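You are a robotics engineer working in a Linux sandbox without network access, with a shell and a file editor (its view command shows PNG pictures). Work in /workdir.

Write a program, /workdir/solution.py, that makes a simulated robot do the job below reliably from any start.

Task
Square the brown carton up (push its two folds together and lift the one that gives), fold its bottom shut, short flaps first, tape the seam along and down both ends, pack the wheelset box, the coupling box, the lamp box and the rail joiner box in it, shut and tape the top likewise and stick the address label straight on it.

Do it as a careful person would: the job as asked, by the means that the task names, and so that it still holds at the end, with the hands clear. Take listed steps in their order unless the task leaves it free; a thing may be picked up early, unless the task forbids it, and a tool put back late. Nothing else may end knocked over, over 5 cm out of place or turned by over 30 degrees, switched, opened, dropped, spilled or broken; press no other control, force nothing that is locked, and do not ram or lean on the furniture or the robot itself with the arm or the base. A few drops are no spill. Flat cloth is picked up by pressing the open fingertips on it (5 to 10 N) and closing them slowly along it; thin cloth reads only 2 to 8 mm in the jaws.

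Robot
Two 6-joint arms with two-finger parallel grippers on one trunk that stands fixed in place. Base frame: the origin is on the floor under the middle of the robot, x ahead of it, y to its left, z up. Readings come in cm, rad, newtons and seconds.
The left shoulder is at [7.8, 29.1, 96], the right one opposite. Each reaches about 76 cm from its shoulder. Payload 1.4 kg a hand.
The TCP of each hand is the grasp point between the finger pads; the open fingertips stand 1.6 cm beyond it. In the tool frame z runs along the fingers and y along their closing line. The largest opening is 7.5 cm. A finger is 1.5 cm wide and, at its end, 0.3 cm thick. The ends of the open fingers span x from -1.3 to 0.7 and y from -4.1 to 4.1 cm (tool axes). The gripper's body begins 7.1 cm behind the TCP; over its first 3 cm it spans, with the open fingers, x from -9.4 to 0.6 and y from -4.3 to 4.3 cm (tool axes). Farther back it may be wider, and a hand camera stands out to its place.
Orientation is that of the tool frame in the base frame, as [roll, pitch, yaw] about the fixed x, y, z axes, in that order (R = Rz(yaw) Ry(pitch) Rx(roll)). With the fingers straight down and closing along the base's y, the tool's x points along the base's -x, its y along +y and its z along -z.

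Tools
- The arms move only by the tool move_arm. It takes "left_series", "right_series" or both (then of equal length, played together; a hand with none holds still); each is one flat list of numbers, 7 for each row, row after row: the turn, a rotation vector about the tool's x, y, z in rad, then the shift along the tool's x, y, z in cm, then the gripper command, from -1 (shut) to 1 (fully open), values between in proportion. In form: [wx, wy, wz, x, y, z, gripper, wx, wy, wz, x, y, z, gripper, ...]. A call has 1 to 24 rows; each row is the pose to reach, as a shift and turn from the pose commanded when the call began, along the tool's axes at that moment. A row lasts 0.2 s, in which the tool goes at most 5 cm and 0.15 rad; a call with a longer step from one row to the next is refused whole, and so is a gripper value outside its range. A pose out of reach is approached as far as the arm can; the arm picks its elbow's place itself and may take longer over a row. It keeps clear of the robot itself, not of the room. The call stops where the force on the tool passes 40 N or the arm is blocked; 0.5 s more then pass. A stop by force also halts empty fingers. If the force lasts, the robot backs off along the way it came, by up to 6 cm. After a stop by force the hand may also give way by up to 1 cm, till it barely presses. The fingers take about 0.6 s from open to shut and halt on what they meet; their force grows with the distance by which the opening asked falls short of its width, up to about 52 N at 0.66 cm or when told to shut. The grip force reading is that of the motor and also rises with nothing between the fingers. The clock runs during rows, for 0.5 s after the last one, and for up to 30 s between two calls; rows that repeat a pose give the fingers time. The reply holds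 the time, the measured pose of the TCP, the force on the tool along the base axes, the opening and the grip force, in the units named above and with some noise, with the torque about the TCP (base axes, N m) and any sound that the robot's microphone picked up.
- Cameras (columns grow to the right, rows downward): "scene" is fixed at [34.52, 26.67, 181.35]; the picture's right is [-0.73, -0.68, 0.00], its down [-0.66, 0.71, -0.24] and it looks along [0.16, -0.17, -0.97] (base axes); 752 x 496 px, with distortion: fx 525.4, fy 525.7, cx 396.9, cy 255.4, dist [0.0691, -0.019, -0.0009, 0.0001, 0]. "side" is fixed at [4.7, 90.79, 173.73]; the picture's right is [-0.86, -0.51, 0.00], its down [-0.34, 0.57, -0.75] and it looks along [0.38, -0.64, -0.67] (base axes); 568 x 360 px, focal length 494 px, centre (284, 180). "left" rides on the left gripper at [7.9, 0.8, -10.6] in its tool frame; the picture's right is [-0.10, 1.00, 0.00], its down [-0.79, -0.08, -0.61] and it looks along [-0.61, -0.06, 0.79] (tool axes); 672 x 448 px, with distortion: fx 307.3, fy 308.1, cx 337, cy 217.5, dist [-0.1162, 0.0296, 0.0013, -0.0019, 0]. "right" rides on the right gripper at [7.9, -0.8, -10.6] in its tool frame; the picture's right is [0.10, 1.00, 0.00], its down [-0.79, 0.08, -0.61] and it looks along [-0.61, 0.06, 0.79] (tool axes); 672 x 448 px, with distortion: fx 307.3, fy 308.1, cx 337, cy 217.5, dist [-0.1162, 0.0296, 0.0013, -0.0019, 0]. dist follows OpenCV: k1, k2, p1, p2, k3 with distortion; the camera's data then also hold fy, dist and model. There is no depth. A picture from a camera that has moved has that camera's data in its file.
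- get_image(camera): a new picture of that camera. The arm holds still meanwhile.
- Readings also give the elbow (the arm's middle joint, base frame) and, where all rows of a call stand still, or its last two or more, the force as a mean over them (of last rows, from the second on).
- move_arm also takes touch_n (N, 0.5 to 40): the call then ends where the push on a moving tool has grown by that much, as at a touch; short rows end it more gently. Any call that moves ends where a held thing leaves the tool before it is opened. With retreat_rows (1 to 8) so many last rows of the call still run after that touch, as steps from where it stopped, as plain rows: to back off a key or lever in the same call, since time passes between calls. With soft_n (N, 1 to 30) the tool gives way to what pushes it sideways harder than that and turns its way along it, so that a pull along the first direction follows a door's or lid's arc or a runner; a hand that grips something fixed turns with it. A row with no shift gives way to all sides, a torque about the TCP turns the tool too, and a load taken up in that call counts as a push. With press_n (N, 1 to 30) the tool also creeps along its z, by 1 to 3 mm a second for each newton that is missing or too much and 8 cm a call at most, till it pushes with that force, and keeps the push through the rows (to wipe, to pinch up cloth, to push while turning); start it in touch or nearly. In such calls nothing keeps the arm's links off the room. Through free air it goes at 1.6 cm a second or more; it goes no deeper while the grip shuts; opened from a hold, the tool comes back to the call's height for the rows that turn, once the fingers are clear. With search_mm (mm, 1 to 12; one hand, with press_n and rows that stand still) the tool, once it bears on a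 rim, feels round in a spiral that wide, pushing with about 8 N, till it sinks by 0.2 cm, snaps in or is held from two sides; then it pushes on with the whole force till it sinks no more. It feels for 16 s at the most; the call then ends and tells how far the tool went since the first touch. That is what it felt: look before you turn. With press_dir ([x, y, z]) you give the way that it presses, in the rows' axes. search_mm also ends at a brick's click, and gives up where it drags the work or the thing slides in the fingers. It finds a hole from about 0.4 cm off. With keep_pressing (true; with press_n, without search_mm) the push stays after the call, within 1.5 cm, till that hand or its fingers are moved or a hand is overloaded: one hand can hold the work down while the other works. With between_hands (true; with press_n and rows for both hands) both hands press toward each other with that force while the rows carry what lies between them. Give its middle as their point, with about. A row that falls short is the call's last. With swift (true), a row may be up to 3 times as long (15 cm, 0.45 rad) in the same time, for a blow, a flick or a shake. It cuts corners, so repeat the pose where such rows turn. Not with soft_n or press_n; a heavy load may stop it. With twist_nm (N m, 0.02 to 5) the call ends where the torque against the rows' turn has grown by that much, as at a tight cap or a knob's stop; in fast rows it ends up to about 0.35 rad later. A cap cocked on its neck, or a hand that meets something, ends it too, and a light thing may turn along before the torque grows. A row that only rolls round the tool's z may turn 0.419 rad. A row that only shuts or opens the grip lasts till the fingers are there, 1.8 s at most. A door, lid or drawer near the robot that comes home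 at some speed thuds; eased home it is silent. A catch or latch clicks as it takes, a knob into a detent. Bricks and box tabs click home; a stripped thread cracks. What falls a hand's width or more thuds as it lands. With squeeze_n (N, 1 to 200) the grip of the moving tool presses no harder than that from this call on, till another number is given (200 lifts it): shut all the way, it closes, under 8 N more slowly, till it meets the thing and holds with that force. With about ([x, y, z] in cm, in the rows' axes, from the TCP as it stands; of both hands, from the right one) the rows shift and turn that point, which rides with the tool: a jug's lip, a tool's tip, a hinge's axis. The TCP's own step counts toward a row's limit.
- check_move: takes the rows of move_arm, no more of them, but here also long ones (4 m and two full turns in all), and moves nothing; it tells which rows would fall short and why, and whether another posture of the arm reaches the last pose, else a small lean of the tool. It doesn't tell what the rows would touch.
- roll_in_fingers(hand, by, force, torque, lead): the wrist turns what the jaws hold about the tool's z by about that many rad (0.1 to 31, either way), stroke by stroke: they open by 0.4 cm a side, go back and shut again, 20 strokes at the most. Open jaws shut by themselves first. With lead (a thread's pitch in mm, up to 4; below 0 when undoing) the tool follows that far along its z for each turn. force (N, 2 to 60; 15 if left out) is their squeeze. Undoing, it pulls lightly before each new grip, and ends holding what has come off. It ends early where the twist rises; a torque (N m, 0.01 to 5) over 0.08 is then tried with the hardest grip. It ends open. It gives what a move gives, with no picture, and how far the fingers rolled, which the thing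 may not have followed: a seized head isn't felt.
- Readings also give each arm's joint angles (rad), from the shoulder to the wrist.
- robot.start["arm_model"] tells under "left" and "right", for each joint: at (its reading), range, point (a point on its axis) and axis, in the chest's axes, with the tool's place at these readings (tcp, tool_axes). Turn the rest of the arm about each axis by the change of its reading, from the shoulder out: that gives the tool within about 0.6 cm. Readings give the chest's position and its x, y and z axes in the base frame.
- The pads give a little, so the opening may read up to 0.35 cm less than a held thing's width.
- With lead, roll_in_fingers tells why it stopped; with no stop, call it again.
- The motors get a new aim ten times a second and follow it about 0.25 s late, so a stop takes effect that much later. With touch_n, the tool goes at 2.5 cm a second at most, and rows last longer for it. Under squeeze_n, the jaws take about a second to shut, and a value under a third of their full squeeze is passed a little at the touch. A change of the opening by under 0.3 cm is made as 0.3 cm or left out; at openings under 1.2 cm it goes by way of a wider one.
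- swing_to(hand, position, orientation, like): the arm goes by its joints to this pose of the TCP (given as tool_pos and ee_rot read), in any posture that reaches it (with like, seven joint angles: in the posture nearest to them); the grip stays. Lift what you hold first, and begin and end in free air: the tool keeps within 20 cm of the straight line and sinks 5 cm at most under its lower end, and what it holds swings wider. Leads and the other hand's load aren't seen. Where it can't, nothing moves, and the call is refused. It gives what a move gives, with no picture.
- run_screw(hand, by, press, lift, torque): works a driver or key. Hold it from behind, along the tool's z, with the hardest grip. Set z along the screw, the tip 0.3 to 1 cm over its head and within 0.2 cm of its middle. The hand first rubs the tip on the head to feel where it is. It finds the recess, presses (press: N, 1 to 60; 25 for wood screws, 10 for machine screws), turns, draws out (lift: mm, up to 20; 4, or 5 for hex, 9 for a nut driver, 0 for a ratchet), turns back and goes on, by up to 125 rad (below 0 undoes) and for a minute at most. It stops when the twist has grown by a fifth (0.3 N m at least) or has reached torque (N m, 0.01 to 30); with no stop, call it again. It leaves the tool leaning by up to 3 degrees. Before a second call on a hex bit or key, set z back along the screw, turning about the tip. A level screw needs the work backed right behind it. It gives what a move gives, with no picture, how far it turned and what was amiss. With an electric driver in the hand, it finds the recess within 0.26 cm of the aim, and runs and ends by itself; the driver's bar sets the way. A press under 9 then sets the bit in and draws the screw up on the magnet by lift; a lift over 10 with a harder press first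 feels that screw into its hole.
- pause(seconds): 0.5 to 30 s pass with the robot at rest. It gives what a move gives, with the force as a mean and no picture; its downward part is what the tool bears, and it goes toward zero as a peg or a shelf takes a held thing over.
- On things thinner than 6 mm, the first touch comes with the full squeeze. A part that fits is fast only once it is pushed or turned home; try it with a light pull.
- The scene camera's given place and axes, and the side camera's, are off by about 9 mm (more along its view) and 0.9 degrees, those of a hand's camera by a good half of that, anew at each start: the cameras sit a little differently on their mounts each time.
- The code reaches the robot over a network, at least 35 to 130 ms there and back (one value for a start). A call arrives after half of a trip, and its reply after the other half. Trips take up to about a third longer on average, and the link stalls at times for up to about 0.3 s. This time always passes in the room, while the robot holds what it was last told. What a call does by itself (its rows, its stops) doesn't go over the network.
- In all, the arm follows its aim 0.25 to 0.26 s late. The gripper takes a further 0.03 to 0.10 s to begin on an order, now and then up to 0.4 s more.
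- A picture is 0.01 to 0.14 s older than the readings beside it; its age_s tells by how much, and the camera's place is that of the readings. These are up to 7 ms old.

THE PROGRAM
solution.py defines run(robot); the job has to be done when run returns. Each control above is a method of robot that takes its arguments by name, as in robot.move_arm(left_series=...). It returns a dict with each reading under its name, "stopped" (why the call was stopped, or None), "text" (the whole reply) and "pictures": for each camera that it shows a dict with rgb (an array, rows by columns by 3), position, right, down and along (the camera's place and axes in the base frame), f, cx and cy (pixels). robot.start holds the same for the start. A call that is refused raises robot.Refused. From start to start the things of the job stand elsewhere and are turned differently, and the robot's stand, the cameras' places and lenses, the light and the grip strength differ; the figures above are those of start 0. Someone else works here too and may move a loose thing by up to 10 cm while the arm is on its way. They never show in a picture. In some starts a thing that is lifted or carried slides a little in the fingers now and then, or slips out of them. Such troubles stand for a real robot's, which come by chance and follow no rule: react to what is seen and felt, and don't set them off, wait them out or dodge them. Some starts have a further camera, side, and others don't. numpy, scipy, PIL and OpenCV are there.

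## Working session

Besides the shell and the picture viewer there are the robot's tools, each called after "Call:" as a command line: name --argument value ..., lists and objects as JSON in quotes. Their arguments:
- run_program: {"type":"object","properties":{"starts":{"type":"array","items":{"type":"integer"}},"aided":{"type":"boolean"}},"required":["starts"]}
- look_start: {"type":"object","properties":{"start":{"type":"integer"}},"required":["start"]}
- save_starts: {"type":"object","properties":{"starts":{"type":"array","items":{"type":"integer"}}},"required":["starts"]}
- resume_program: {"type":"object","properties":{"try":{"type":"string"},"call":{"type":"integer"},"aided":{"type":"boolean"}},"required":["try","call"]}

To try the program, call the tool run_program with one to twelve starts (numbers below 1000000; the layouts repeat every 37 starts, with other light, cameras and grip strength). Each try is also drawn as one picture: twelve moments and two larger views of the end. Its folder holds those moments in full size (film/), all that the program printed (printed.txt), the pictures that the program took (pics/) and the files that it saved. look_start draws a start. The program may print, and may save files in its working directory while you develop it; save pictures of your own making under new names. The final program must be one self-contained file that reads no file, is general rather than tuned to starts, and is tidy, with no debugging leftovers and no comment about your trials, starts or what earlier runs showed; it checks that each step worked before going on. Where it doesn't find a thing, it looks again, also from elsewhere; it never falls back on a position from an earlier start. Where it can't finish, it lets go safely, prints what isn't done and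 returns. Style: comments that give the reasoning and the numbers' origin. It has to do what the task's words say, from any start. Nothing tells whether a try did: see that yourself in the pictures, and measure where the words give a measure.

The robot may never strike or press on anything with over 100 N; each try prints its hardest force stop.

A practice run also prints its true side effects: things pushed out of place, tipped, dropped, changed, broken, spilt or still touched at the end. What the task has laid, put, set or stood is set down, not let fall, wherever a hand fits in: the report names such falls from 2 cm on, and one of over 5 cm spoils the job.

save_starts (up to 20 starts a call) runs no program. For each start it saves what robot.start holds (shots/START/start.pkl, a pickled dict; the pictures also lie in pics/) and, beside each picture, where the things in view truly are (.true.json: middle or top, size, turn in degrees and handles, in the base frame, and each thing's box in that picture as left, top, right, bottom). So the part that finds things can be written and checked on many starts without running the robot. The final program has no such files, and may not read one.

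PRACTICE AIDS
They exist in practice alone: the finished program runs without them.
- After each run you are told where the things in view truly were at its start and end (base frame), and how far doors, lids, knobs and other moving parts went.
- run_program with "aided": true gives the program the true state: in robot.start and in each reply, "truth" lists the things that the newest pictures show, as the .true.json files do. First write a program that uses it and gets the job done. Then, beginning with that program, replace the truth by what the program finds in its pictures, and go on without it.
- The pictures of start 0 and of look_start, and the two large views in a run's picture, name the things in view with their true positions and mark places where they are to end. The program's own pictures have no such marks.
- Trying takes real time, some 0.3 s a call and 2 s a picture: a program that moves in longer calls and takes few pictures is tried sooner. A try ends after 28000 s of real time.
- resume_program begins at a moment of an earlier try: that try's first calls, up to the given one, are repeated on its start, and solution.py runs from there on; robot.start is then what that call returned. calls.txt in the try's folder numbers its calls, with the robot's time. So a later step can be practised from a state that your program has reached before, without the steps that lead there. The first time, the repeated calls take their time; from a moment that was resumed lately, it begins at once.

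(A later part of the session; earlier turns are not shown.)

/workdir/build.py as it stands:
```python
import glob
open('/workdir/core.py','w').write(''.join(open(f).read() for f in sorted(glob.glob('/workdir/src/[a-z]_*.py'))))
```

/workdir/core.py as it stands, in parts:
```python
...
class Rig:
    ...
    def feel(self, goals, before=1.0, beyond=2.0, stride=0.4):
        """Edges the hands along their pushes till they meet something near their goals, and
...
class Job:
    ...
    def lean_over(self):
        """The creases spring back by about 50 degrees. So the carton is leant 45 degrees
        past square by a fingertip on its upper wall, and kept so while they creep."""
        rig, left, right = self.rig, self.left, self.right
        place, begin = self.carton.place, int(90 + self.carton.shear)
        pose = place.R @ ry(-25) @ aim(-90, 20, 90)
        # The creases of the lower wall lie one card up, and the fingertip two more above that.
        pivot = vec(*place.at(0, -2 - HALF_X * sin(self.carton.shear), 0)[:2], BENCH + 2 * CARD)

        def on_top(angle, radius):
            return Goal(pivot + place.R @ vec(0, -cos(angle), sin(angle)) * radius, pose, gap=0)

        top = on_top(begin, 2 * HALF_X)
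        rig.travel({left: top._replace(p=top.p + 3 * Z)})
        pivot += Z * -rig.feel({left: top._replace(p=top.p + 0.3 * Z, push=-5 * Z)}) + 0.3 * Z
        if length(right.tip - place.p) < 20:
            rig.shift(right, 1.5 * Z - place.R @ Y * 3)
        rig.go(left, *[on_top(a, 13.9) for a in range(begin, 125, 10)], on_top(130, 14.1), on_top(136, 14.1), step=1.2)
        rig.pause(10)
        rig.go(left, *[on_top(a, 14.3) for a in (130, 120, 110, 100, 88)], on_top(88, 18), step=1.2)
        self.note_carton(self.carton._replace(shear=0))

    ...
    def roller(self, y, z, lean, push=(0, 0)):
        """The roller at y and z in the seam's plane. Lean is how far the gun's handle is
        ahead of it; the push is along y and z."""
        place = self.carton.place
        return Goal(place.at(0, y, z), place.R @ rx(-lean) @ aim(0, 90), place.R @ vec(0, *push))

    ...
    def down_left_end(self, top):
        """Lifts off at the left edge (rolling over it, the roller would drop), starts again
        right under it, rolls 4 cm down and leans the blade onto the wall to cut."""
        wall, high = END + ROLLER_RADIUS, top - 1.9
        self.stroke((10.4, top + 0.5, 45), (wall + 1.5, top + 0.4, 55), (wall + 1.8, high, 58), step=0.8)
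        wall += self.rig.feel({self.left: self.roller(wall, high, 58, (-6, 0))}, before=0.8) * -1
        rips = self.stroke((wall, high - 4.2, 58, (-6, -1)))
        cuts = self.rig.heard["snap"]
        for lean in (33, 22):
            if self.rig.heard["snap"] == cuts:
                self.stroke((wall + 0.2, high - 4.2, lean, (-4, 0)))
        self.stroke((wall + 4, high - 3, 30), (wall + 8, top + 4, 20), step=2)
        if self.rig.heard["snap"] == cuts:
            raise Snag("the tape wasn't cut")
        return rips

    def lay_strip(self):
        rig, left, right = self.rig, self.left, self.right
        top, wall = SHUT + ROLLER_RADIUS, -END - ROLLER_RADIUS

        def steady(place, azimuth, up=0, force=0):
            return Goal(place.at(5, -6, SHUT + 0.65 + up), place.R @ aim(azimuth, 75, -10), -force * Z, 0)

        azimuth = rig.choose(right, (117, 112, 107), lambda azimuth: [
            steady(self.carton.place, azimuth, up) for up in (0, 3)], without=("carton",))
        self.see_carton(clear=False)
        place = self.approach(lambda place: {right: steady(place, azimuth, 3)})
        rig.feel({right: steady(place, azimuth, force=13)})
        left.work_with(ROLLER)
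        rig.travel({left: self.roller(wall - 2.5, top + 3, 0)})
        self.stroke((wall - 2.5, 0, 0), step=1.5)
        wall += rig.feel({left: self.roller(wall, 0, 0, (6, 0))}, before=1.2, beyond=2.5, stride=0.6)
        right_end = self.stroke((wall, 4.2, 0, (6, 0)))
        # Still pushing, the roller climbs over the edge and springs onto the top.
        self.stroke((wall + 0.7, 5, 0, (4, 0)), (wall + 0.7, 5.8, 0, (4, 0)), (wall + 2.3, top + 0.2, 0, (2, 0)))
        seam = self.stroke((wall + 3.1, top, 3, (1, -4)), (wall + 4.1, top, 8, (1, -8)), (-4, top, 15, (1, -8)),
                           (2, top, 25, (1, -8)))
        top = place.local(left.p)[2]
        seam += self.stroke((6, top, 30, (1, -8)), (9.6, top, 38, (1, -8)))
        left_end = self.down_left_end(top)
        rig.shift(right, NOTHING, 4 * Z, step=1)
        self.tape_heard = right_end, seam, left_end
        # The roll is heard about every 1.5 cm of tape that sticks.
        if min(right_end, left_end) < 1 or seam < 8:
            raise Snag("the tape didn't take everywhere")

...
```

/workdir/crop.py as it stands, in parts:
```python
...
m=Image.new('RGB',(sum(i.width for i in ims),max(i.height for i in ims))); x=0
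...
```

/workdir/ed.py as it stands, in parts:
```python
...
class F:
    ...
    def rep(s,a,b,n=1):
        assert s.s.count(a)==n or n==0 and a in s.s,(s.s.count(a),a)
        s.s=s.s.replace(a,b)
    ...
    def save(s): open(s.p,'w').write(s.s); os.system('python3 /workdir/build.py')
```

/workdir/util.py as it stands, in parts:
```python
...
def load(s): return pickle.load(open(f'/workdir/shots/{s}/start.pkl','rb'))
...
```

```bash
cd /workdir; cat src/d_vision.py; cat dev.py; cat tr.py ed.py last.sh; ls runs | tail -15; ls runs/072*; ls runs/072*/pics | tail
```

```text
# ---------------------------------------------------------------------------------------
# Seeing: a thing is found by laying its outline and colours over the picture
# ---------------------------------------------------------------------------------------

# Hue (degrees) of each colour, and how far it may stray under a colour cast.
HUES = {"red": (0, 16), "orange": (31, 12), "yellow": (50, 14), "green": (140, 45),
        "blue": (218, 22)}
DIRECTIONS = 12   # edges are sorted into so many directions


class Shape:
    """What a thing looks like in its own axes: solid blocks, edges and coloured spots."""

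    def __init__(self):
        self.blocks, self.points, self.tangents, self.spots = [], [], [], {}

    def edge(self, start, end, spacing=0.7):
        count = int(length(end - start) / spacing) + 1
        shares = (np.arange(count)[:, None] + 0.5) / count
        self.points.append(start + (end - start) * shares)
        self.tangents.append(np.tile((end - start) / length(end - start), (count, 1)))

    def outline(self, corners, spacing=0.7):
        for start, end in zip(corners, np.roll(corners, 1, axis=0)):
            self.edge(start, end, spacing)

    def ring(self, middle, radius):
        self.outline([middle + radius * vec(cos(a), sin(a), 0) for a in range(0, 360, 12)])

    def sheet(self, corner, a, b, open_start=False, open_end=False):
        """A rectangle of card that spans a and b from its corner. An end that runs on into
        the next sheet is open: it shows no edge."""
        self.edge(corner, corner + b)
        self.edge(corner + a, corner + a + b)
        for start, is_open in ((corner, open_start), (corner + b, open_end)):
            if not is_open:
                self.edge(start, start + a)
        u, v = a / length(a), b / length(b)
        self.blocks.append(Block(corner + (a + b) / 2, np.column_stack([u, v, np.cross(u, v)]),
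                                 vec(length(a), length(b), CARD) / 2))

    def cuboid(self, middle, size, spacing=0.7):
        half = vec(*size) / 2
        top = middle + half * np.array([(1, 1, 1), (1, -1, 1), (-1, -1, 1), (-1, 1, 1)])
        self.outline(top, spacing)
        self.outline(top - Z * size[2], spacing)
        for corner in top:
            self.edge(corner, corner - Z * size[2], spacing)
        self.blocks.append(Block(vec(*middle), LEVEL, half))

    def paint(self, colour, xs, ys, zs):
        grid = np.stack(np.meshgrid(xs, ys, zs), -1).reshape(-1, 3)
        self.spots[colour] = np.vstack([self.spots.get(colour, grid[:0]), grid])


def hidden(points, eye, blocks, slack=0.45):
    """Which points have a block between them and the eye, not counting one they lie on."""
    if not blocks:
        return np.zeros(len(points), bool)
    start, halves = in_blocks(points, blocks)
    ray = in_blocks(eye, blocks)[0] - start
    distance = length(ray)
    ray /= distance[..., None]
    ray[np.abs(ray) < 1e-6] = 1e-6
    a, b = (-halves - start) / ray, (halves - start) / ray
    enters, leaves = np.minimum(a, b).max(-1), np.maximum(a, b).min(-1)
    return ((leaves > np.maximum(enters, slack)) & (leaves < distance)).any(-1)


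class View:
    """One picture, freed of distortion, with maps of its edges and colours."""

    def __init__(self, picture, covers=(), shrink=1):
        self.eye = vec(*picture["position"])
        self.axes = np.array([picture[name] for name in ("right", "down", "along")], float)
        self.focal = vec(picture["f"], picture.get("fy", picture["f"])) / shrink
        self.centre = (vec(picture["cx"], picture["cy"]) + 0.5) / shrink - 0.5
        self.covers = list(covers)
        lens = np.vstack([np.column_stack([np.diag(self.focal), self.centre]), Z])
        distortion = vec(*picture.get("dist", [0] * 5))
        rgb = cv2.resize(picture["rgb"], None, fx=1 / shrink, fy=1 / shrink, interpolation=cv2.INTER_AREA)
        filled = cv2.undistort(np.ones(rgb.shape[:2], np.float32), lens, distortion)
        self.filled = cv2.erode(filled, np.ones((7, 7)), borderValue=0)
        self.rgb = rgb = cv2.undistort(rgb, lens, distortion)
        self.hue, self.saturation, self.value = cv2.split(
            cv2.cvtColor(cv2.GaussianBlur(rgb, (0, 0), 0.8).astype(np.float32) / 255,
                         cv2.COLOR_RGB2HSV))

        # Logarithms make an edge as strong in shadow as in light. Card on wood differs
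        # more in tint than in brightness, so the two tints count double.
        red, green, blue = cv2.split(np.log(rgb.astype(np.float32) + 15))
        layers = [cv2.GaussianBlur(layer, (0, 0), blur) for layer, blur in (
            ((red + green + blue) / 3, 0.7), (2 * (red - green), 1.2), (2 * (green - blue), 1.2))]
        slopes = np.array([np.gradient(layer) for layer in layers])
        across = [np.sqrt(((slopes[:, 0] * float(cos(a)) - slopes[:, 1] * float(sin(a))) ** 2).sum(0))
                  for a in np.arange(DIRECTIONS) * 180 / DIRECTIONS]
        # An edge changes the picture across itself but not along itself. A step of 2 % a
        # pixel counts half, so that faint card edges weigh nearly as much as black on white.
        excess = [np.maximum(across[k] - across[k - DIRECTIONS // 2], 0) for k in range(DIRECTIONS)]
        self.edges = np.array([cv2.GaussianBlur(e / (e + 0.02), (0, 0), 0.7) for e in excess])
        # Where the edges lie amid others, as in print, a match says little.
        self.edges -= np.array([cv2.blur(e, (11, 11)) for e in self.edges]) * 0.5
        self.colours = {}

    def colour(self, name):
        """From 0 to 1: how well each pixel has this colour."""
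        if name not in self.colours:
            saturation, value = self.saturation, self.value
            if name == "white":
                match = np.clip((0.35 - saturation) * 6, 0, 1) * np.clip((value - 0.4) * 5, 0, 1)
            elif name == "dark":
                match = np.clip((0.45 - value) * 5, 0, 1) * np.clip((0.6 - saturation) * 5, 0, 1)
            elif name == "light":
                match = 1 - self.colour("dark")
            elif name == "slate":
                match = (np.abs(self.hue - 205) < 45) * np.clip(saturation * 8, 0, 1)
            else:
                hue, stray = HUES[name]
                match = (np.exp(-(fold_angle(self.hue - hue) / stray) ** 2)
                         * np.clip(saturation / 0.7, 0, 1))
            self.colours[name] = match.astype(np.float32)
        return self.colours[name]

    def pixels(self, points):
        local = (points - self.eye) @ self.axes.T
        return local[..., :2] / np.maximum(local[..., 2:], 1) * self.focal + self.centre

    def shows(self, points):
        inside = sample(self.filled[None], self.pixels(points), 0) > 0.9
        return inside & ~hidden(points, self.eye, self.covers)

    def match(self, shape, places, spread=0):
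        """How well the shape fits at each of the places (rows of x, y, z, yaw).

        What is hidden is worked out at the first place, so the others must lie near it.
        With a spread, an edge may be that many pixels off.
        """
        c, s = cos(places[:, 3:]), sin(places[:, 3:])

        def placed(points):
            x, y, z = points.T
            return np.stack([c * x - s * y, s * x + c * y, z + 0 * c], -1) + places[:, None, :3]

        def visible(points):
            eye = Place(places[0, :3], places[0, 3]).local(self.eye)
            return ~hidden(points, eye, shape.blocks)

        def mean(values, points):
            # What is covered counts a little against a place, or a sliver would fit best.
            clear = self.shows(placed(points)[0])
            return (values * clear).sum(-1) / (clear.sum() + 0.15 * (~clear).sum() + 1e-6)

        points, tangents = np.vstack(shape.points), np.vstack(shape.tangents)
        keep = visible(points)
        points, tangents = points[keep], tangents[keep]
        uv = self.pixels(placed(points))
        run = self.pixels(placed(points + tangents * 0.3)) - uv
        direction = np.round(np.arctan2(run[..., 1], run[..., 0]) / np.pi * DIRECTIONS)
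        score = mean(sample(self.spread(spread), uv, direction.astype(int) % DIRECTIONS), points)
        for name, spots in shape.spots.items():
            spots = spots[visible(spots)]
            tint = sample(self.colour(name)[None], self.pixels(placed(spots)), 0)
            score += 0.5 * mean(tint, spots) / len(shape.spots)
        return score

    def spread(self, reach):
        if reach not in self.colours:
            patch = np.ones((2 * reach + 1,) * 2, np.uint8)
            self.colours[reach] = np.array([cv2.dilate(e, patch) for e in self.edges])
        return self.colours[reach]

    def polish(self, shape, place, step=0.5):
        """Climbs from a place to the best fit nearby; gives that place and its score."""
        radius = length(np.vstack(shape.points)[:, :2]).mean()
        moves = np.array([(x, y, 0, np.degrees(a / radius))
                          for x in (0, -1, 1) for y in (0, -1, 1) for a in (0, -1, 1)])
        best = np.append(place.p, place.yaw)
        while step > 0.04:
            scores = self.match(shape, best + moves * step)
            best = best + moves[scores.argmax()] * step
            step *= 0.5 if scores.argmax() == 0 else 0.9
        return Place(best[:3], best[3]), scores.max()

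    def find(self, shape, guess, reach, swing):
        """The best fit within reach (cm in x and y) and swing (degrees) of a guess."""
        radius = length(np.vstack(shape.points)[:, :2]).mean()
        # A grid whose nearest node is at most three pixels off, tile by tile.
        step = 5 * length(guess.p - self.eye) / self.focal[0]
        yaws = guess.yaw + both_ways(swing, np.degrees(step / radius))
        tile = np.stack(np.meshgrid(*[both_ways(3 * step, step)] * 2, [0]), -1).reshape(-1, 3)
        leads = []
        for x in both_ways(np.broadcast_to(reach, 2)[0] + 3 * step, 7 * step):
            for y in both_ways(np.broadcast_to(reach, 2)[1] + 3 * step, 7 * step):
                for sector in np.array_split(np.sort(yaws), int(swing / 20) + 1):
                    sector = sector[np.argsort(np.abs(sector - sector.mean()))]
                    places = np.array([(*p, yaw) for yaw in sector for p in guess.p + (x, y, 0) + tile])
                    scores = self.match(shape, places, spread=2)
                    leads.append((scores.max(), places[scores.argmax()]))
        leads.sort(key=lambda lead: -lead[0])
        fits = [self.polish(shape, Place(row[:3], row[3]), step / 2) for _, row in leads[:5]]
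        return max(fits, key=lambda fit: fit[1])


def both_ways(reach, step):
    """0, then steps to either side as far as reach."""
    count = int(reach / step + 1e-6)
    return np.array(sorted(range(-count, count + 1), key=abs)) * step


def sample(maps, uv, layer):
    """Values of the maps between their pixels."""
    uv = np.clip(uv, 0, vec(*maps.shape[:0:-1]) - 1.001)
    (u, v), (s, t) = np.moveaxis(uv.astype(int), -1, 0), np.moveaxis(uv % 1, -1, 0)
    return ((maps[layer, v, u] * (1 - s) + maps[layer, v, u + 1] * s) * (1 - t)
            + (maps[layer, v + 1, u] * (1 - s) + maps[layer, v + 1, u + 1] * s) * t)


def box_shape(name):
    """A small box about the middle of its foot. White print covers the middle of its top."""
    colour, (long, wide, high) = BOXES[name]
    shape = Shape()
    shape.cuboid(Z * high / 2, (long, wide, high), spacing=0.4)
    along, across = np.linspace(-0.43, 0.43, 7) * long, np.linspace(-0.4, 0.4, 5) * wide
    shape.paint(colour, along, across[[0, -1]], high)
    shape.paint(colour, along[[0, -1]], across, high)
    return shape


def board_shape():
    shape = Shape()
    x, y = BOARD[0] / 2, BOARD[1] / 2
    shape.outline([vec(x, y, 0), vec(x, -y, 0), vec(-x, -y, 0), vec(-x, y, 0)], spacing=1.5)
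    shape.paint("slate", np.linspace(1 - x, x - 1, 15), (1 - y, y - 1), 0)
    shape.paint("slate", (1 - x, x - 1), np.linspace(1 - y, y - 1, 7), 0)
    return shape


def label_shape(on_feeder):
    """The label about its middle, the overhanging end toward -x."""
    shape = Shape()
    x, y = LABEL[0] / 2, LABEL[1] / 2
    shape.outline([vec(x, y, 0), vec(x, -y, 0), vec(-x, -y, 0), vec(-x, y, 0)], spacing=0.4)
    shape.paint("white", np.linspace(0.4 - x, x - 0.4, 9), (0.4 - y, y - 0.4), 0)
    if on_feeder:
        shape.paint("dark", np.linspace(-2, 7.5, 6), (-5, 5), 0)
        shape.paint("dark", (6.6, 7.7), np.linspace(-4, 4, 5), 0)
    return shape


def gun_shape():
    """The tape gun on its side, about the point of the bench under its handle's middle."""
    shape = Shape()
    shape.cuboid(Z * 2.9, (13, 2.2, 3.4))
    shape.paint("red", np.linspace(-6, 6, 12), (-0.4, 0.4), 4.6)
    hub = vec(13, 2.45, 5.5)
    shape.ring(hub, 5.5)
    shape.ring(hub, 3.8)
    shape.paint("red", hub[0] + vec(-2, 0, 2), hub[1] + vec(-2, 0, 2), hub[2])
    shape.ring(vec(23.5, -3.3, 5.5), 1.25)
    return shape


def flat_shape():
    """The flat carton about the middle of its lower long wall; from above only the left
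    and the back wall show, with their flaps and the slots between them."""
    shape = Shape()
    left, crease, right = HALF_Y, HALF_Y - 2 * HALF_X, -HALF_Y - 2 * HALF_X
    shape.outline([vec(OPEN, left, 0.9), vec(OPEN, right, 0.9),
                   vec(-OPEN, right, 0.9), vec(-OPEN, left, 0.9)])
    shape.edge(vec(-OPEN, crease, 1.2), vec(OPEN, crease, 1.2))
    for x in (-LONG_HINGE, LONG_HINGE):
        shape.edge(vec(x, left, 1.2), vec(x, right, 1.2), spacing=2)
    return shape


def fingertip_shape(hand, view):
    """The outline of the last 3 cm of the shut fingers, drawn at the height of their tips."""
    points = np.array([(x, y * thick, -back) for y in (-1, 1) for x, thick, back in (
        (0.6, 0.3, 0), (-0.9, 0.2, 0), (0.6, 0.7, 3), (-3.9, 0.3, 3))])
    rays = hand.tip + points @ hand.R.T - view.eye
    level = view.eye - hand.tip + rays * (hand.tip - view.eye)[2] / rays[:, 2:]
    hull = cv2.convexHull(level[:, :2].astype(np.float32), returnPoints=False)[:, 0]
    shape = Shape()
    for a, b in zip(hull, np.roll(hull, 1)):
        if max(points[a, 2], points[b, 2]) > -3:
            shape.edge(level[a], level[b], spacing=0.2)
    # The finger has a recess of the same shape; only its outline has light all round it.
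    rim = np.vstack(shape.points)
    outward = np.cross(np.vstack(shape.tangents), Z)
    outward *= np.sign((outward * (rim - level.mean(0))).sum(1))[:, None]
    shape.spots = {"dark": rim - 0.4 * outward, "light": rim + 0.5 * outward}
    return shape


class Carton(namedtuple("Carton", "place lying foot_shut shear near far left right",
                        defaults=(0,) * 5)):
    """The opened carton. Its place is the middle of its walls. The end that is worked on
    next is up, or faces the robot while it lies; the other end is its foot. Shear is how
    many degrees its corners are out of square, the far (or upper) wall to the left.
    The last four are how far the flaps of the working end are folded."""

    def grounded(self):
        """The same, with its middle at the height that the bench gives it."""
        height = MID_X * cos(self.shear) + CARD / 2 if self.lying else SHUT if self.foot_shut else OPEN
        return self._replace(place=self.place._replace(p=vec(*self.place.p[:2], BENCH + height)))

    def shape(self):
        shape = Shape()
        across, along, up = (ry(-90) if self.lying else LEVEL).T
        slant = across * cos(self.shear) + along * sin(self.shear)
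        walls = ((-slant * MID_X, along * MID_Y, LONG_HINGE, self.near),
                 (slant * MID_X, along * MID_Y, LONG_HINGE, self.far),
                 (along * MID_Y, slant * MID_X, SHORT_HINGE, self.left),
                 (-along * MID_Y, slant * MID_X, SHORT_HINGE, self.right))
        for middle, half, hinge, fold in walls:
            inward = np.cross(up, half) / length(half)
            inward *= -np.sign(inward @ middle)
            foot = hinge if self.foot_shut else hinge + FLAP
            shape.sheet(middle - half - up * foot, 2 * half, up * (foot + hinge), open_end=abs(fold) < 25)
            shape.sheet(middle - half * 0.97 + up * hinge, 1.94 * half,
                        FLAP * (up * cos(fold) + inward * sin(fold)), open_start=True)
        return shape

    def block(self):
        flaps = min(self.near, self.far, self.left, self.right)
        top, foot = SHUT + FLAP * max(cos(flaps), 0), SHUT if self.foot_shut else OPEN
        long = 2 * (END + MID_X * abs(sin(self.shear)))
        if self.lying:
            return block(self.place, ((foot - top) / 2, 0, 0), (top + foot, long, 2 * MID_X + CARD))
        return block(self.place, (0, 0, (top - foot) / 2), (2 * MID_X + CARD, long, top + foot))

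    def fit(self, view, unknown, reach, swing):
        """The carton as the view shows it, and the score. The unknown angles are tried in
        turn, and the place is mended after each round."""
        place, score = view.find(self.shape(), self.place, reach, swing)
        carton = self._replace(place=place)
        for steps in (np.arange(-3, 4) * 12, np.arange(-3, 4) * 3) if unknown else ():
            for name in unknown:
                scale = 0.5 if name == "shear" else 1
                tries = [carton._replace(**{name: getattr(carton, name) + step * scale}).grounded()
                         for step in steps]
                carton = max(tries, key=lambda c: view.match(c.shape(), np.array([[*c.place.p, c.place.yaw]]))[0])
            place, score = view.polish(carton.shape(), carton.place)
            carton = carton._replace(place=place)
        return carton, score
"""Development harness: checkpoints, truth comparison, optional truth override."""
import os, pickle, time, traceback, numpy as np
import core
from core import *
np.set_printoptions(precision=1,suppress=True,linewidth=200)
class Tap:
    "counts calls, keeps the newest truth"
    def __init__(s,robot): s.r=robot; s.start=robot.start; s.n=0; s.T={}; s.fresh={}; s.t=robot.start.get('t',0); s.last=robot.start; s.take(robot.start)
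    def take(s,r):
        t=r.get('truth')
        if t is not None:
            things={x['name'].replace('brown carton ',''):x for x in (t.get('things',[]) if isinstance(t,dict) else t)}
            s.T.update(things); s.fresh=things
        if 'left_tool_pos' in r: s.last=r; s.t=r['t']
    def __getattr__(s,k):
        f=getattr(s.r,k)
        if k=='Refused': return f
        def call(**kw):
            r=f(**kw); s.n+=1; s.take(r)
            if k=='get_image': s.pic=r['pictures'][kw['camera']]
            else:
                odd=[l[:110] for l in r['text'].split('\n') if not l.startswith(('t:','left_','right_','chest','heard: rip','heard: snap','stops so far')) and 'joints allow' not in l and l.strip()]
                if odd: print('   !!',s.n,odd)
            return r
        return call
def true_carton(T,like):
    "Carton from the listed parts, in the attitude of `like`"
    ang=lambda n:T[n]['now'] if n in T else None
    th=next((T[n]['now'] for n in('left wall','right wall') if n in T),None)
    if th is None: th=180-T['back wall']['now'] if 'back wall' in T else 90
    u,v,w=Y,Z,X; d=-u*cos(th)+v*sin(th); P=[];W=[]
    mids={'front':-d*MID_X,'back':d*MID_X,'left':u*MID_Y,'right':-u*MID_Y}
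    for k,m in mids.items():
        n='brown carton' if k=='front' else k+' wall'
        if n in T: P.append(m); W.append(T[n]['centre'])
        for e,sg in(('bottom',-1),('top',1)):
            n=f'{k} {e} flap'
            if n in T: P.append(m+w*sg*(4.6 if k in('front','back') else 4.25)); W.append(T[n]['pivot'])
    if len(P)<3: return None
    P,W=np.array(P),np.array(W,float); R=Rotation.align_vectors(W-W.mean(0),P-P.mean(0))[0].as_matrix(); c=W.mean(0)-R@P.mean(0)
    yaw=bearing(R@u)-90; Q=rz(yaw); own=Q@ry(-90) if like.lying else Q
    e='top' if like.foot_shut else 'bottom'; sg=1 if e=='top' else -1
    tilt=np.degrees(np.arccos(np.clip((R@w*sg)@own[:,2],-1,1))); bk=(R@v)@own[:,0]>0
    f=lambda k,old:T.get(f'{k} {e} flap',{'now':old})['now']
    return Carton(Place(c,yaw),like.lying,like.foot_shut,(th-90)*(1 if bk else -1),f('front' if bk else 'back',like.near),f('back' if bk else 'front',like.far),f('left',like.left),f('right',like.right)),tilt
def brief(c): return '%s %.0f s%.0f n%.0f f%.0f l%.0f r%.0f'%(c.place.p,c.place.yaw,*c[3:])
TRUE={'board':'spares board','label':'address label','gun':'red tape gun','flat carton':'brown carton'}
class Dev(Job):
    override=True; verbose=True
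    def look(s,camera='scene'):
        v=super().look(camera); r=s.robot
        pickle.dump(dict(n=r.n,camera=camera,picture=r.pic,truth=r.fresh,covers=v.covers,err=s.scene_error,carton=s.carton,places=dict(s.places),stage=getattr(s,'stage',''),by=traceback.extract_stack()[-2].name,
                         hands={h.name:(h.tip,h.R,h.width) for h in s.rig.hands}),open('look_%03d.pkl'%r.n,'wb'))
        return v
    def note(s,name,place):
        super().note(name,place); t=s.robot.fresh.get(TRUE.get(name,name))
        if t and s.verbose and traceback.extract_stack()[-2].name=='spot':
            p=t['handles'][0] if name=='gun' else t['centre']; print('   ',name,place.p[:2],round(place.yaw),'err',(place.p-p)[:2])
    def see_carton(s,*unknown,clear=True):
        like=s.carton
        try: super().see_carton(*unknown,clear=clear)
        except Snag as e:
            if not s.override: raise
            print('   VISION',e)
        t=true_carton(s.robot.fresh,like)
        if t:
            print('   ',s.robot.n,'true',brief(t[0]),'tilt %.0f'%t[1],'| err',(s.carton.place.p-t[0].place.p)[:2],'%.0f'%(s.carton.place.yaw-t[0].place.yaw),*['%s%+.0f'%(k[0],getattr(s.carton,k)-getattr(t[0],k)) for k in unknown])
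            if s.override:
                if t[1]>12: raise Snag('wrong attitude')
                if s.carton.place.differs(t[0].grounded().place,.8,3): s.note_carton(s.carton._replace(place=t[0].place))
                s.note_carton(s.carton._replace(**{k:getattr(t[0],k) for k in unknown}))
LOG=[]
def _send(rig,goals,_orig=Rig.send,**kw):
    h0=Counter(rig.heard)
    try: return _orig(rig,goals,**kw)
    finally:
        tap=rig.robot
        if isinstance(tap,Tap):
            by=[f for f in traceback.extract_stack()[:-1] if f.name not in('move','go','shift','grip','follow','fold','stroke','squeeze','settle')]
            rec=dict(n=tap.n,by=f'{by[-1].name}:{by[-1].lineno}',heard=dict(rig.heard-h0),T=dict(tap.fresh),t=tap.t,carton=getattr(rig,'job',None) and rig.job.carton,
                hands={h.name[0]:dict(goal=goals[h][-1] if h in goals else None,p=h.p,R=h.R,tip=h.tip,cmd=h.command,w=h.width,F=vec(*tap.last[h.name+'_ft_force'])) for h in rig.hands})
            with open('trace.pkl','ab') as f: pickle.dump(rec,f)
Rig.send=_send
def key(r): return np.r_[r['t']*.2,r['left_tool_pos'],r['right_tool_pos']]
def go(robot,cls=Dev,until=None,first=None):
    tap=Tap(robot); job=cls(tap); k0=0; t0=time.time()
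    if robot.start['t']>0:
        f=min(os.listdir('/workdir/ck'),key=lambda f:length(vec(*map(float,f[:-4].split('_')))-key(robot.start))-1e-10*(os.path.getmtime('/workdir/ck/'+f)-1.79e9))
        k0,tap.n,d=pickle.load(open('/workdir/ck/'+f,'rb')); d['robot']=d['rig'].robot=tap; job.__dict__.update(d)
    job.rig.job=job
    if k0: job.rig.obstacles.setdefault("trunk",[Block(vec(0,0,66.5),LEVEL,vec(15,45,20))])
    for k,(name,step) in enumerate(job.steps()):
        if k<k0: continue
        if k==until: break
        if k>k0:
            job.rig.pause(.5); job.rig.robot=job.rig.job=None; d={a:b for a,b in job.__dict__.items() if a!='robot'}
            pickle.dump((k,tap.n,d),open('/workdir/ck/'+'_'.join('%.2f'%x for x in key(tap.last))+'.pkl','wb')); job.rig.robot=tap; job.rig.job=job
        print(f'[{k}] call {tap.n} t{tap.t:.0f} {name}'); job.stage=name
        try: job.attempt(step) if hasattr(job,'attempt') else step()
        except Exception as e:
            print('FAILED at call',tap.n,repr(e),[f'{f.name}:{f.lineno}' for f in traceback.extract_tb(e.__traceback__)[1:]])
            if hasattr(job,'give_up'): job.give_up()
            job.look(); job.look('left'); job.look('right')
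            t=job.carton and true_carton(tap.T,job.carton)
            if t: print('true',brief(t[0]),t[1])
            break
    print('end call',tap.n,'t',tap.t,'real %.0f s'%(time.time()-t0))
"tr.py FIRST LAST [run] : the trace of a try; positions in the frame of the carton as the program believed it"
import sys,glob,pickle; from dev import *
d=sorted(glob.glob('runs/'+(sys.argv[3] if len(sys.argv)>3 else '')+'*'))[-1]; a,b=int(sys.argv[1]),int(sys.argv[2]); f=open(d+'/trace.pkl','rb')
fm=lambda v,k=1:'('+','.join('%.*f'%(k,x) for x in v)+')'
while True:
    try: r=pickle.load(f)
    except EOFError: break
    if not a<=r['n']<=b: continue
    c=r['carton']; P=c.place if c else Place(NOTHING,0); out=[]
    for k,h in r['hands'].items():
        g=h['goal']
        if g is not None: out.append(f"{k.upper()}{fm(P.local(h['p']))} e{fm((h['p']-g.p)@P.R)} r{fm(np.degrees(rotvec(h['R']@g.R.T))@P.R,0)} F{fm(h['F']@P.R,0)}"+(' w%.2f'%h['w'] if h['w']>.1 else ''))
    t=true_carton(r['T'],c or Carton(P,True,False))
    if t: t,tilt=t; out.append('| '+fm(P.local(t.place.p))+' y%.0f s%.0f n%.0f f%.0f l%.0f r%.0f'%(t.place.yaw-P.yaw,*t[3:])+(' tilt%.0f'%tilt if tilt>1.5 else ''))
    print(r['n'],r['by'],*out,*[f'{k}{v}' for k,v in r['heard'].items()])
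"tiny editing helper: from ed import *; f=F('src/e_job.py'); f.rep(a,b); f.cut(a,b,new); f.save()"
import os
class F:
    def __init__(s,p='src/e_job.py'): s.p='/workdir/'+p; s.s=open(s.p).read()
    def rep(s,a,b,n=1):
        assert s.s.count(a)==n or n==0 and a in s.s,(s.s.count(a),a)
        s.s=s.s.replace(a,b)
    def cut(s,a,b,new):
        assert s.s.count(a)==1,(s.s.count(a),a)
        i=s.s.index(a); j=s.s.index(b,i+1); s.s=s.s[:i]+new+s.s[j:]
    def save(s): open(s.p,'w').write(s.s); os.system('python3 /workdir/build.py')
#!/bin/bash
# montage of last N pictures of the newest run: last.sh N COLS W [pattern]
d=$(ls -d runs/* | tail -1); python3 mont.py $2 $3 $(ls $d/pics/*$4*.png | tail -$1)
058_start31
059_start31
060_start31
061_start31
062_start31
063_start31
064_start31
065_start31
066_start31
067_start31
068_start31
069_start31
070_start31
071_start31
072_start31
calls.txt
film
film.png
look_062.pkl
look_078.pkl
look_082.pkl
look_093.pkl
look_096.pkl
look_103.pkl
look_107.pkl
look_118.pkl
look_121.pkl
look_137.pkl
look_139.pkl
look_149.pkl
look_152.pkl
look_157.pkl
look_178.pkl
look_180.pkl
look_208.pkl
look_209.pkl
look_210.pkl
pics
printed.txt
solution.py
trace.pkl
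210_scene.json
210_scene.png
212_scene.json
212_scene.png
242_scene.json
242_scene.png
243_left.json
243_left.png
244_right.json
244_right.png
```

```bash
cd /workdir; cat runs/072*/printed.txt; cat mont.py crop.py; python3 - <<'E'
from PIL import Image
im=Image.open('runs/072_start31/pics/242_scene.png'); print(im.size)
im.resize((1504,992),Image.LANCZOS).save('v/m.png')
E
```

```text
[3] call 59 t131 stand the carton bottom up
    78 true [49.9 13.  91.9] -6 s2 n-0 f0 l-1 r0 tilt 0 | err [ 0.1 -0. ] 0 s-1
[4] call 79 t177 fold the short flaps of the bottom
    93 true [44.9 13.9 91.9] -5 s3 n-0 f0 l-1 r0 tilt 0 | err [0.1 0.1] 0
    103 true [45.  13.8 91.9] -5 s1 n-0 f0 l81 r80 tilt 0 | err [0.1 0.2] -0 s-1 l+2 r+15
[5] call 104 t231 fold the long flaps of the bottom
    118 true [45.1 14.  91.9] -21 s2 n-0 f0 l81 r80 tilt 0 | err [0.1 0.1] -0
    137 true [45.6 14.3 91.9] -24 s2 n-0 f44 l88 r80 tilt 0 | err [ 0.  -0.2] 1 n+0 f-3
    149 true [47.1 13.8 91.9] -26 s1 n39 f44 l87 r80 tilt 0 | err [-0.2  0.3] -0 n+5 f-12
[6] call 150 t327 tape the bottom
    178 true [47.1 13.7 91.9] -26 s1 n90 f90 l90 r90 tilt 0 | err [0.1 0.1] 3
FAILED at call 207 Snag("the tape didn't take everywhere") ['tape:1541', 'lay_strip:1626']
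true [46.9 13.7 91.9] -25 s1 n90 f90 l90 r90 0.456883297142411
end call 210 t 435.7 real 296 s
import sys,glob
from PIL import Image, ImageDraw
def mont(files,out,cols=2,w=672):
    ims=[Image.open(f).convert('RGB') for f in files]
    ims=[im.resize((w,int(im.height*w/im.width)),Image.LANCZOS) for im in ims]
    h=max(i.height for i in ims); rows=(len(ims)+cols-1)//cols
    W=Image.new('RGB',(w*cols,h*rows))
    for i,(im,f) in enumerate(zip(ims,files)):
        ImageDraw.Draw(im).text((4,4),f.split('/')[-1],fill=(255,255,0)); W.paste(im,((i%cols)*w,(i//cols)*h))
    W.save(out)
if __name__=='__main__':
    mont(sys.argv[3:],'/workdir/v/m.png',int(sys.argv[1]),int(sys.argv[2]))
import sys,glob; from PIL import Image
# crop.py scale name:x0,y0,x1,y1 ... (names: suffix of a picture in the newest run)
d=sorted(glob.glob('/workdir/runs/*'))[-1]; s=float(sys.argv[1]); ims=[]
for a in sys.argv[2:]:
    n,b=a.split(':'); f=n if '/' in n else sorted(glob.glob(f'{d}/pics/*{n}*.png'))[-1]; b=[int(x) for x in b.split(',')]
    im=Image.open(f).convert('RGB').crop(b); ims.append(im.resize((int(im.width*s),int(im.height*s)),Image.LANCZOS))
m=Image.new('RGB',(sum(i.width for i in ims),max(i.height for i in ims))); x=0
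for i in ims: m.paste(i,(x,0)); x+=i.width
m.save('/workdir/v/m.png')
(752, 496)
```

View /workdir/v/m.png

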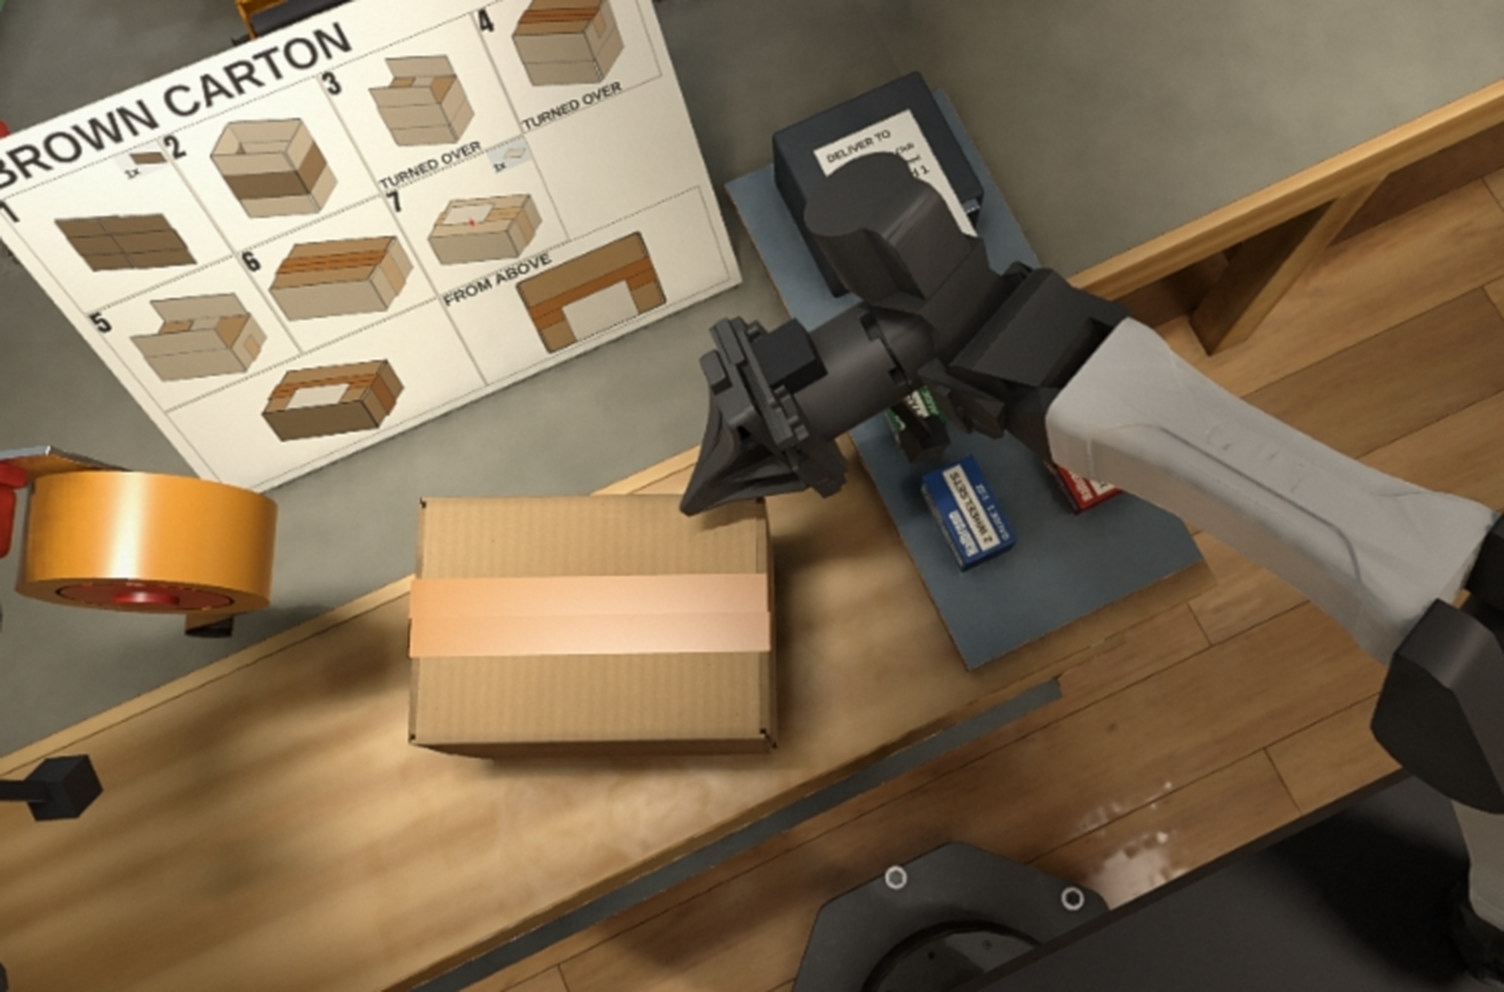

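```bash
cd /workdir; python3 mont.py 2 672 runs/072_start31/pics/243_left.png runs/072_start31/pics/244_right.png; python3 - <<'E'
import pickle
d=pickle.load(open('runs/072_start31/look_208.pkl','rb'))
for k,v in d['truth'].items(): print(k,v)
E
sed -n 186,200p runs/072_start31/calls.txt | cut -c1-200
```

```text
brown carton {'name': 'brown carton', 'centre': [40.0, 16.7, 91.9], 'size': [21.0, 9.1, 0.4], 'yaw': -114.0, 'tilt': 90, 'foot_top_z': [87.3, 96.5]}
wheelset box {'name': 'wheelset box', 'centre': [45.0, -12.7, 83.1], 'size': [7.0, 4.0, 3.4], 'yaw': 0.0, 'tilt': 0, 'foot_top_z': [81.4, 84.8]}
inside {'name': 'brown carton inside', 'top': [46.8, 13.6, 95.9], 'size': [19.8, 13.3], 'yaw': -114.0}
coupling box {'name': 'coupling box', 'centre': [44.9, -22.1, 82.6], 'size': [6.2, 4.2, 2.4], 'yaw': 2.0, 'tilt': 0, 'foot_top_z': [81.4, 83.8]}
lamp box {'name': 'lamp box', 'centre': [55.3, -12.7, 82.8], 'size': [7.2, 3.6, 2.8], 'yaw': -2.0, 'tilt': 0, 'foot_top_z': [81.4, 84.2]}
rail joiner box {'name': 'rail joiner box', 'centre': [55.0, -22.1, 82.7], 'size': [5.2, 3.6, 2.6], 'yaw': -2.0, 'tilt': 0, 'foot_top_z': [81.4, 84.0]}
address label {'name': 'address label', 'centre': [67.0, -17.5, 88.9], 'size': [7.6, 11.4, 0.0], 'yaw': -90.0, 'tilt': 0, 'foot_top_z': [88.8, 89.0]}
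red tape gun {'name': 'red tape gun', 'centre': [55.8, 31.9, 117.2], 'size': [30.7, 12.5, 5.8], 'yaw': -112.0, 'tilt': 91, 'foot_top_z': [100.6, 133.8], 'handles': [[57.6, 36.2, 125.4]]}
right bottom flap {'name': 'brown carton right bottom flap', 'centre': [43.9, 7.3, 96.1], 'handles': [[42.9, 10.9, 96.1]], 'moves': 'turns', 'axis': [-0.91, 0.41, 0.0], 'pivot': [42.4, 4.0, 96.1], 'now': 90.0, 'shut_open': [90.0, 0.0]}
back bottom flap {'name': 'brown carton back bottom flap', 'centre': [50.3, 12.2, 96.4], 'handles': [[46.3, 10.3, 96.4]], 'moves': 'turns', 'axis': [-0.41, -0.91, 0.0], 'pivot': [53.6, 10.7, 96.5], 'now': 90.3, 'shut_open': [90.0, 0.0]}
right wall {'name': 'brown carton right wall', 'centre': [42.4, 4.0, 91.9], 'moves': 'turns', 'axis': [0.0, 0.0, 1.0], 'pivot': [35.8, 7.1, 91.9], 'now': 90.5, 'shut_open': [90.0, 0.0]}
back wall {'name': 'brown carton back wall', 'centre': [53.6, 10.7, 91.9], 'moves': 'turns', 'axis': [0.0, 0.0, 1.0], 'pivot': [49.1, 1.2, 91.9], 'now': 89.5, 'shut_open': [90.0, 0.0]}
front bottom flap {'name': 'brown carton front bottom flap', 'centre': [43.4, 15.2, 96.5], 'handles': [[47.4, 17.1, 96.4]], 'moves': 'turns', 'axis': [0.41, 0.91, 0.0], 'pivot': [40.0, 16.7, 96.5], 'now': 90.2, 'shut_open': [90.0, 0.0]}
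left bottom flap {'name': 'brown carton left bottom flap', 'centre': [49.7, 20.0, 96.1], 'handles': [[50.7, 16.5, 96.1]], 'moves': 'turns', 'axis': [0.91, -0.41, 0.0], 'pivot': [51.2, 23.4, 96.1], 'now': 90.0, 'shut_open': [90.0, 0.0]}
right top flap {'name': 'brown carton right top flap', 'centre': [42.4, 4.0, 84.0], 'handles': [[42.4, 4.0, 81.2]], 'moves': 'turns', 'axis': [0.91, -0.41, 0.0], 'pivot': [42.4, 4.0, 87.7], 'now': -0.0, 'shut_open': [90.0, 0.0]}
back top flap {'name': 'brown carton back top flap', 'centre': [53.6, 10.7, 83.6], 'handles': [[53.5, 10.7, 80.8]], 'moves': 'turns', 'axis': [0.41, 0.91, 0.0], 'pivot': [53.6, 10.7, 87.3], 'now': 1.0, 'shut_open': [90.0, 0.0]}
186 396.1 s move_arm
187 397.4 s move_arm
188 398.3 s move_arm
189 399.1 s move_arm
190 400.1 s move_arm
191 401.3 s move_arm
192 403.8 s move_arm
193 406.2 s move_arm
194 411.7 s move_arm
195 412.8 s move_arm
196 416.8 s move_arm
197 419.7 s move_arm
198 420.9 s move_arm
199 421.8 s move_arm
200 422.6 s move_arm
```

View /workdir/v/m.png

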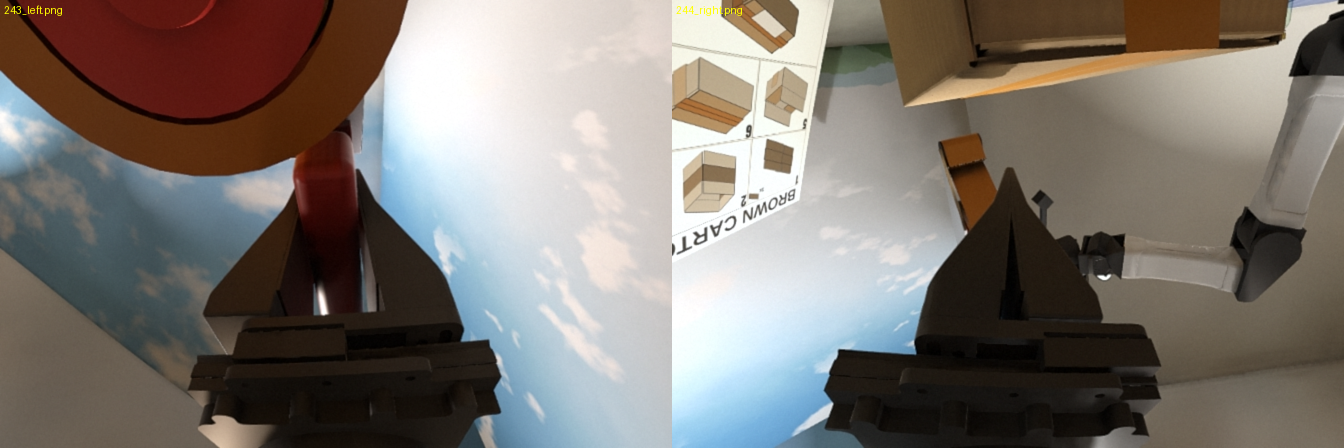

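```bash
cd /workdir; python3 - <<'E'
from ed import *
f=F()
f.rep("""        self.tape_heard = right_end, seam, left_end
        # The roll is heard about every 1.5 cm of tape that sticks.
        if min(right_end, left_end) < 1 or seam < 8:""","""        # The roll is heard every 2 to 4 cm of tape that sticks.
        if min(right_end, left_end) < 1 or seam < 4:""")
f.rep("""wall += self.rig.feel({self.left: self.roller(wall, high, 58, (-6, 0))}, before=0.8) * -1""","""wall -= self.rig.feel({self.left: self.roller(wall, high, 58, (-6, 0))}, before=0.8)""")
f.rep("""pivot += Z * -rig.feel({left: top._replace(p=top.p + 0.3 * Z, push=-5 * Z)}) + 0.3 * Z""","""pivot += (0.3 - rig.feel({left: top._replace(p=top.p + 0.3 * Z, push=-5 * Z)})) * Z""")
f.save()
E
cat solution.py
```

```text
import sys; sys.path.insert(0,'/workdir')
import dev
def run(robot): dev.go(robot)
```

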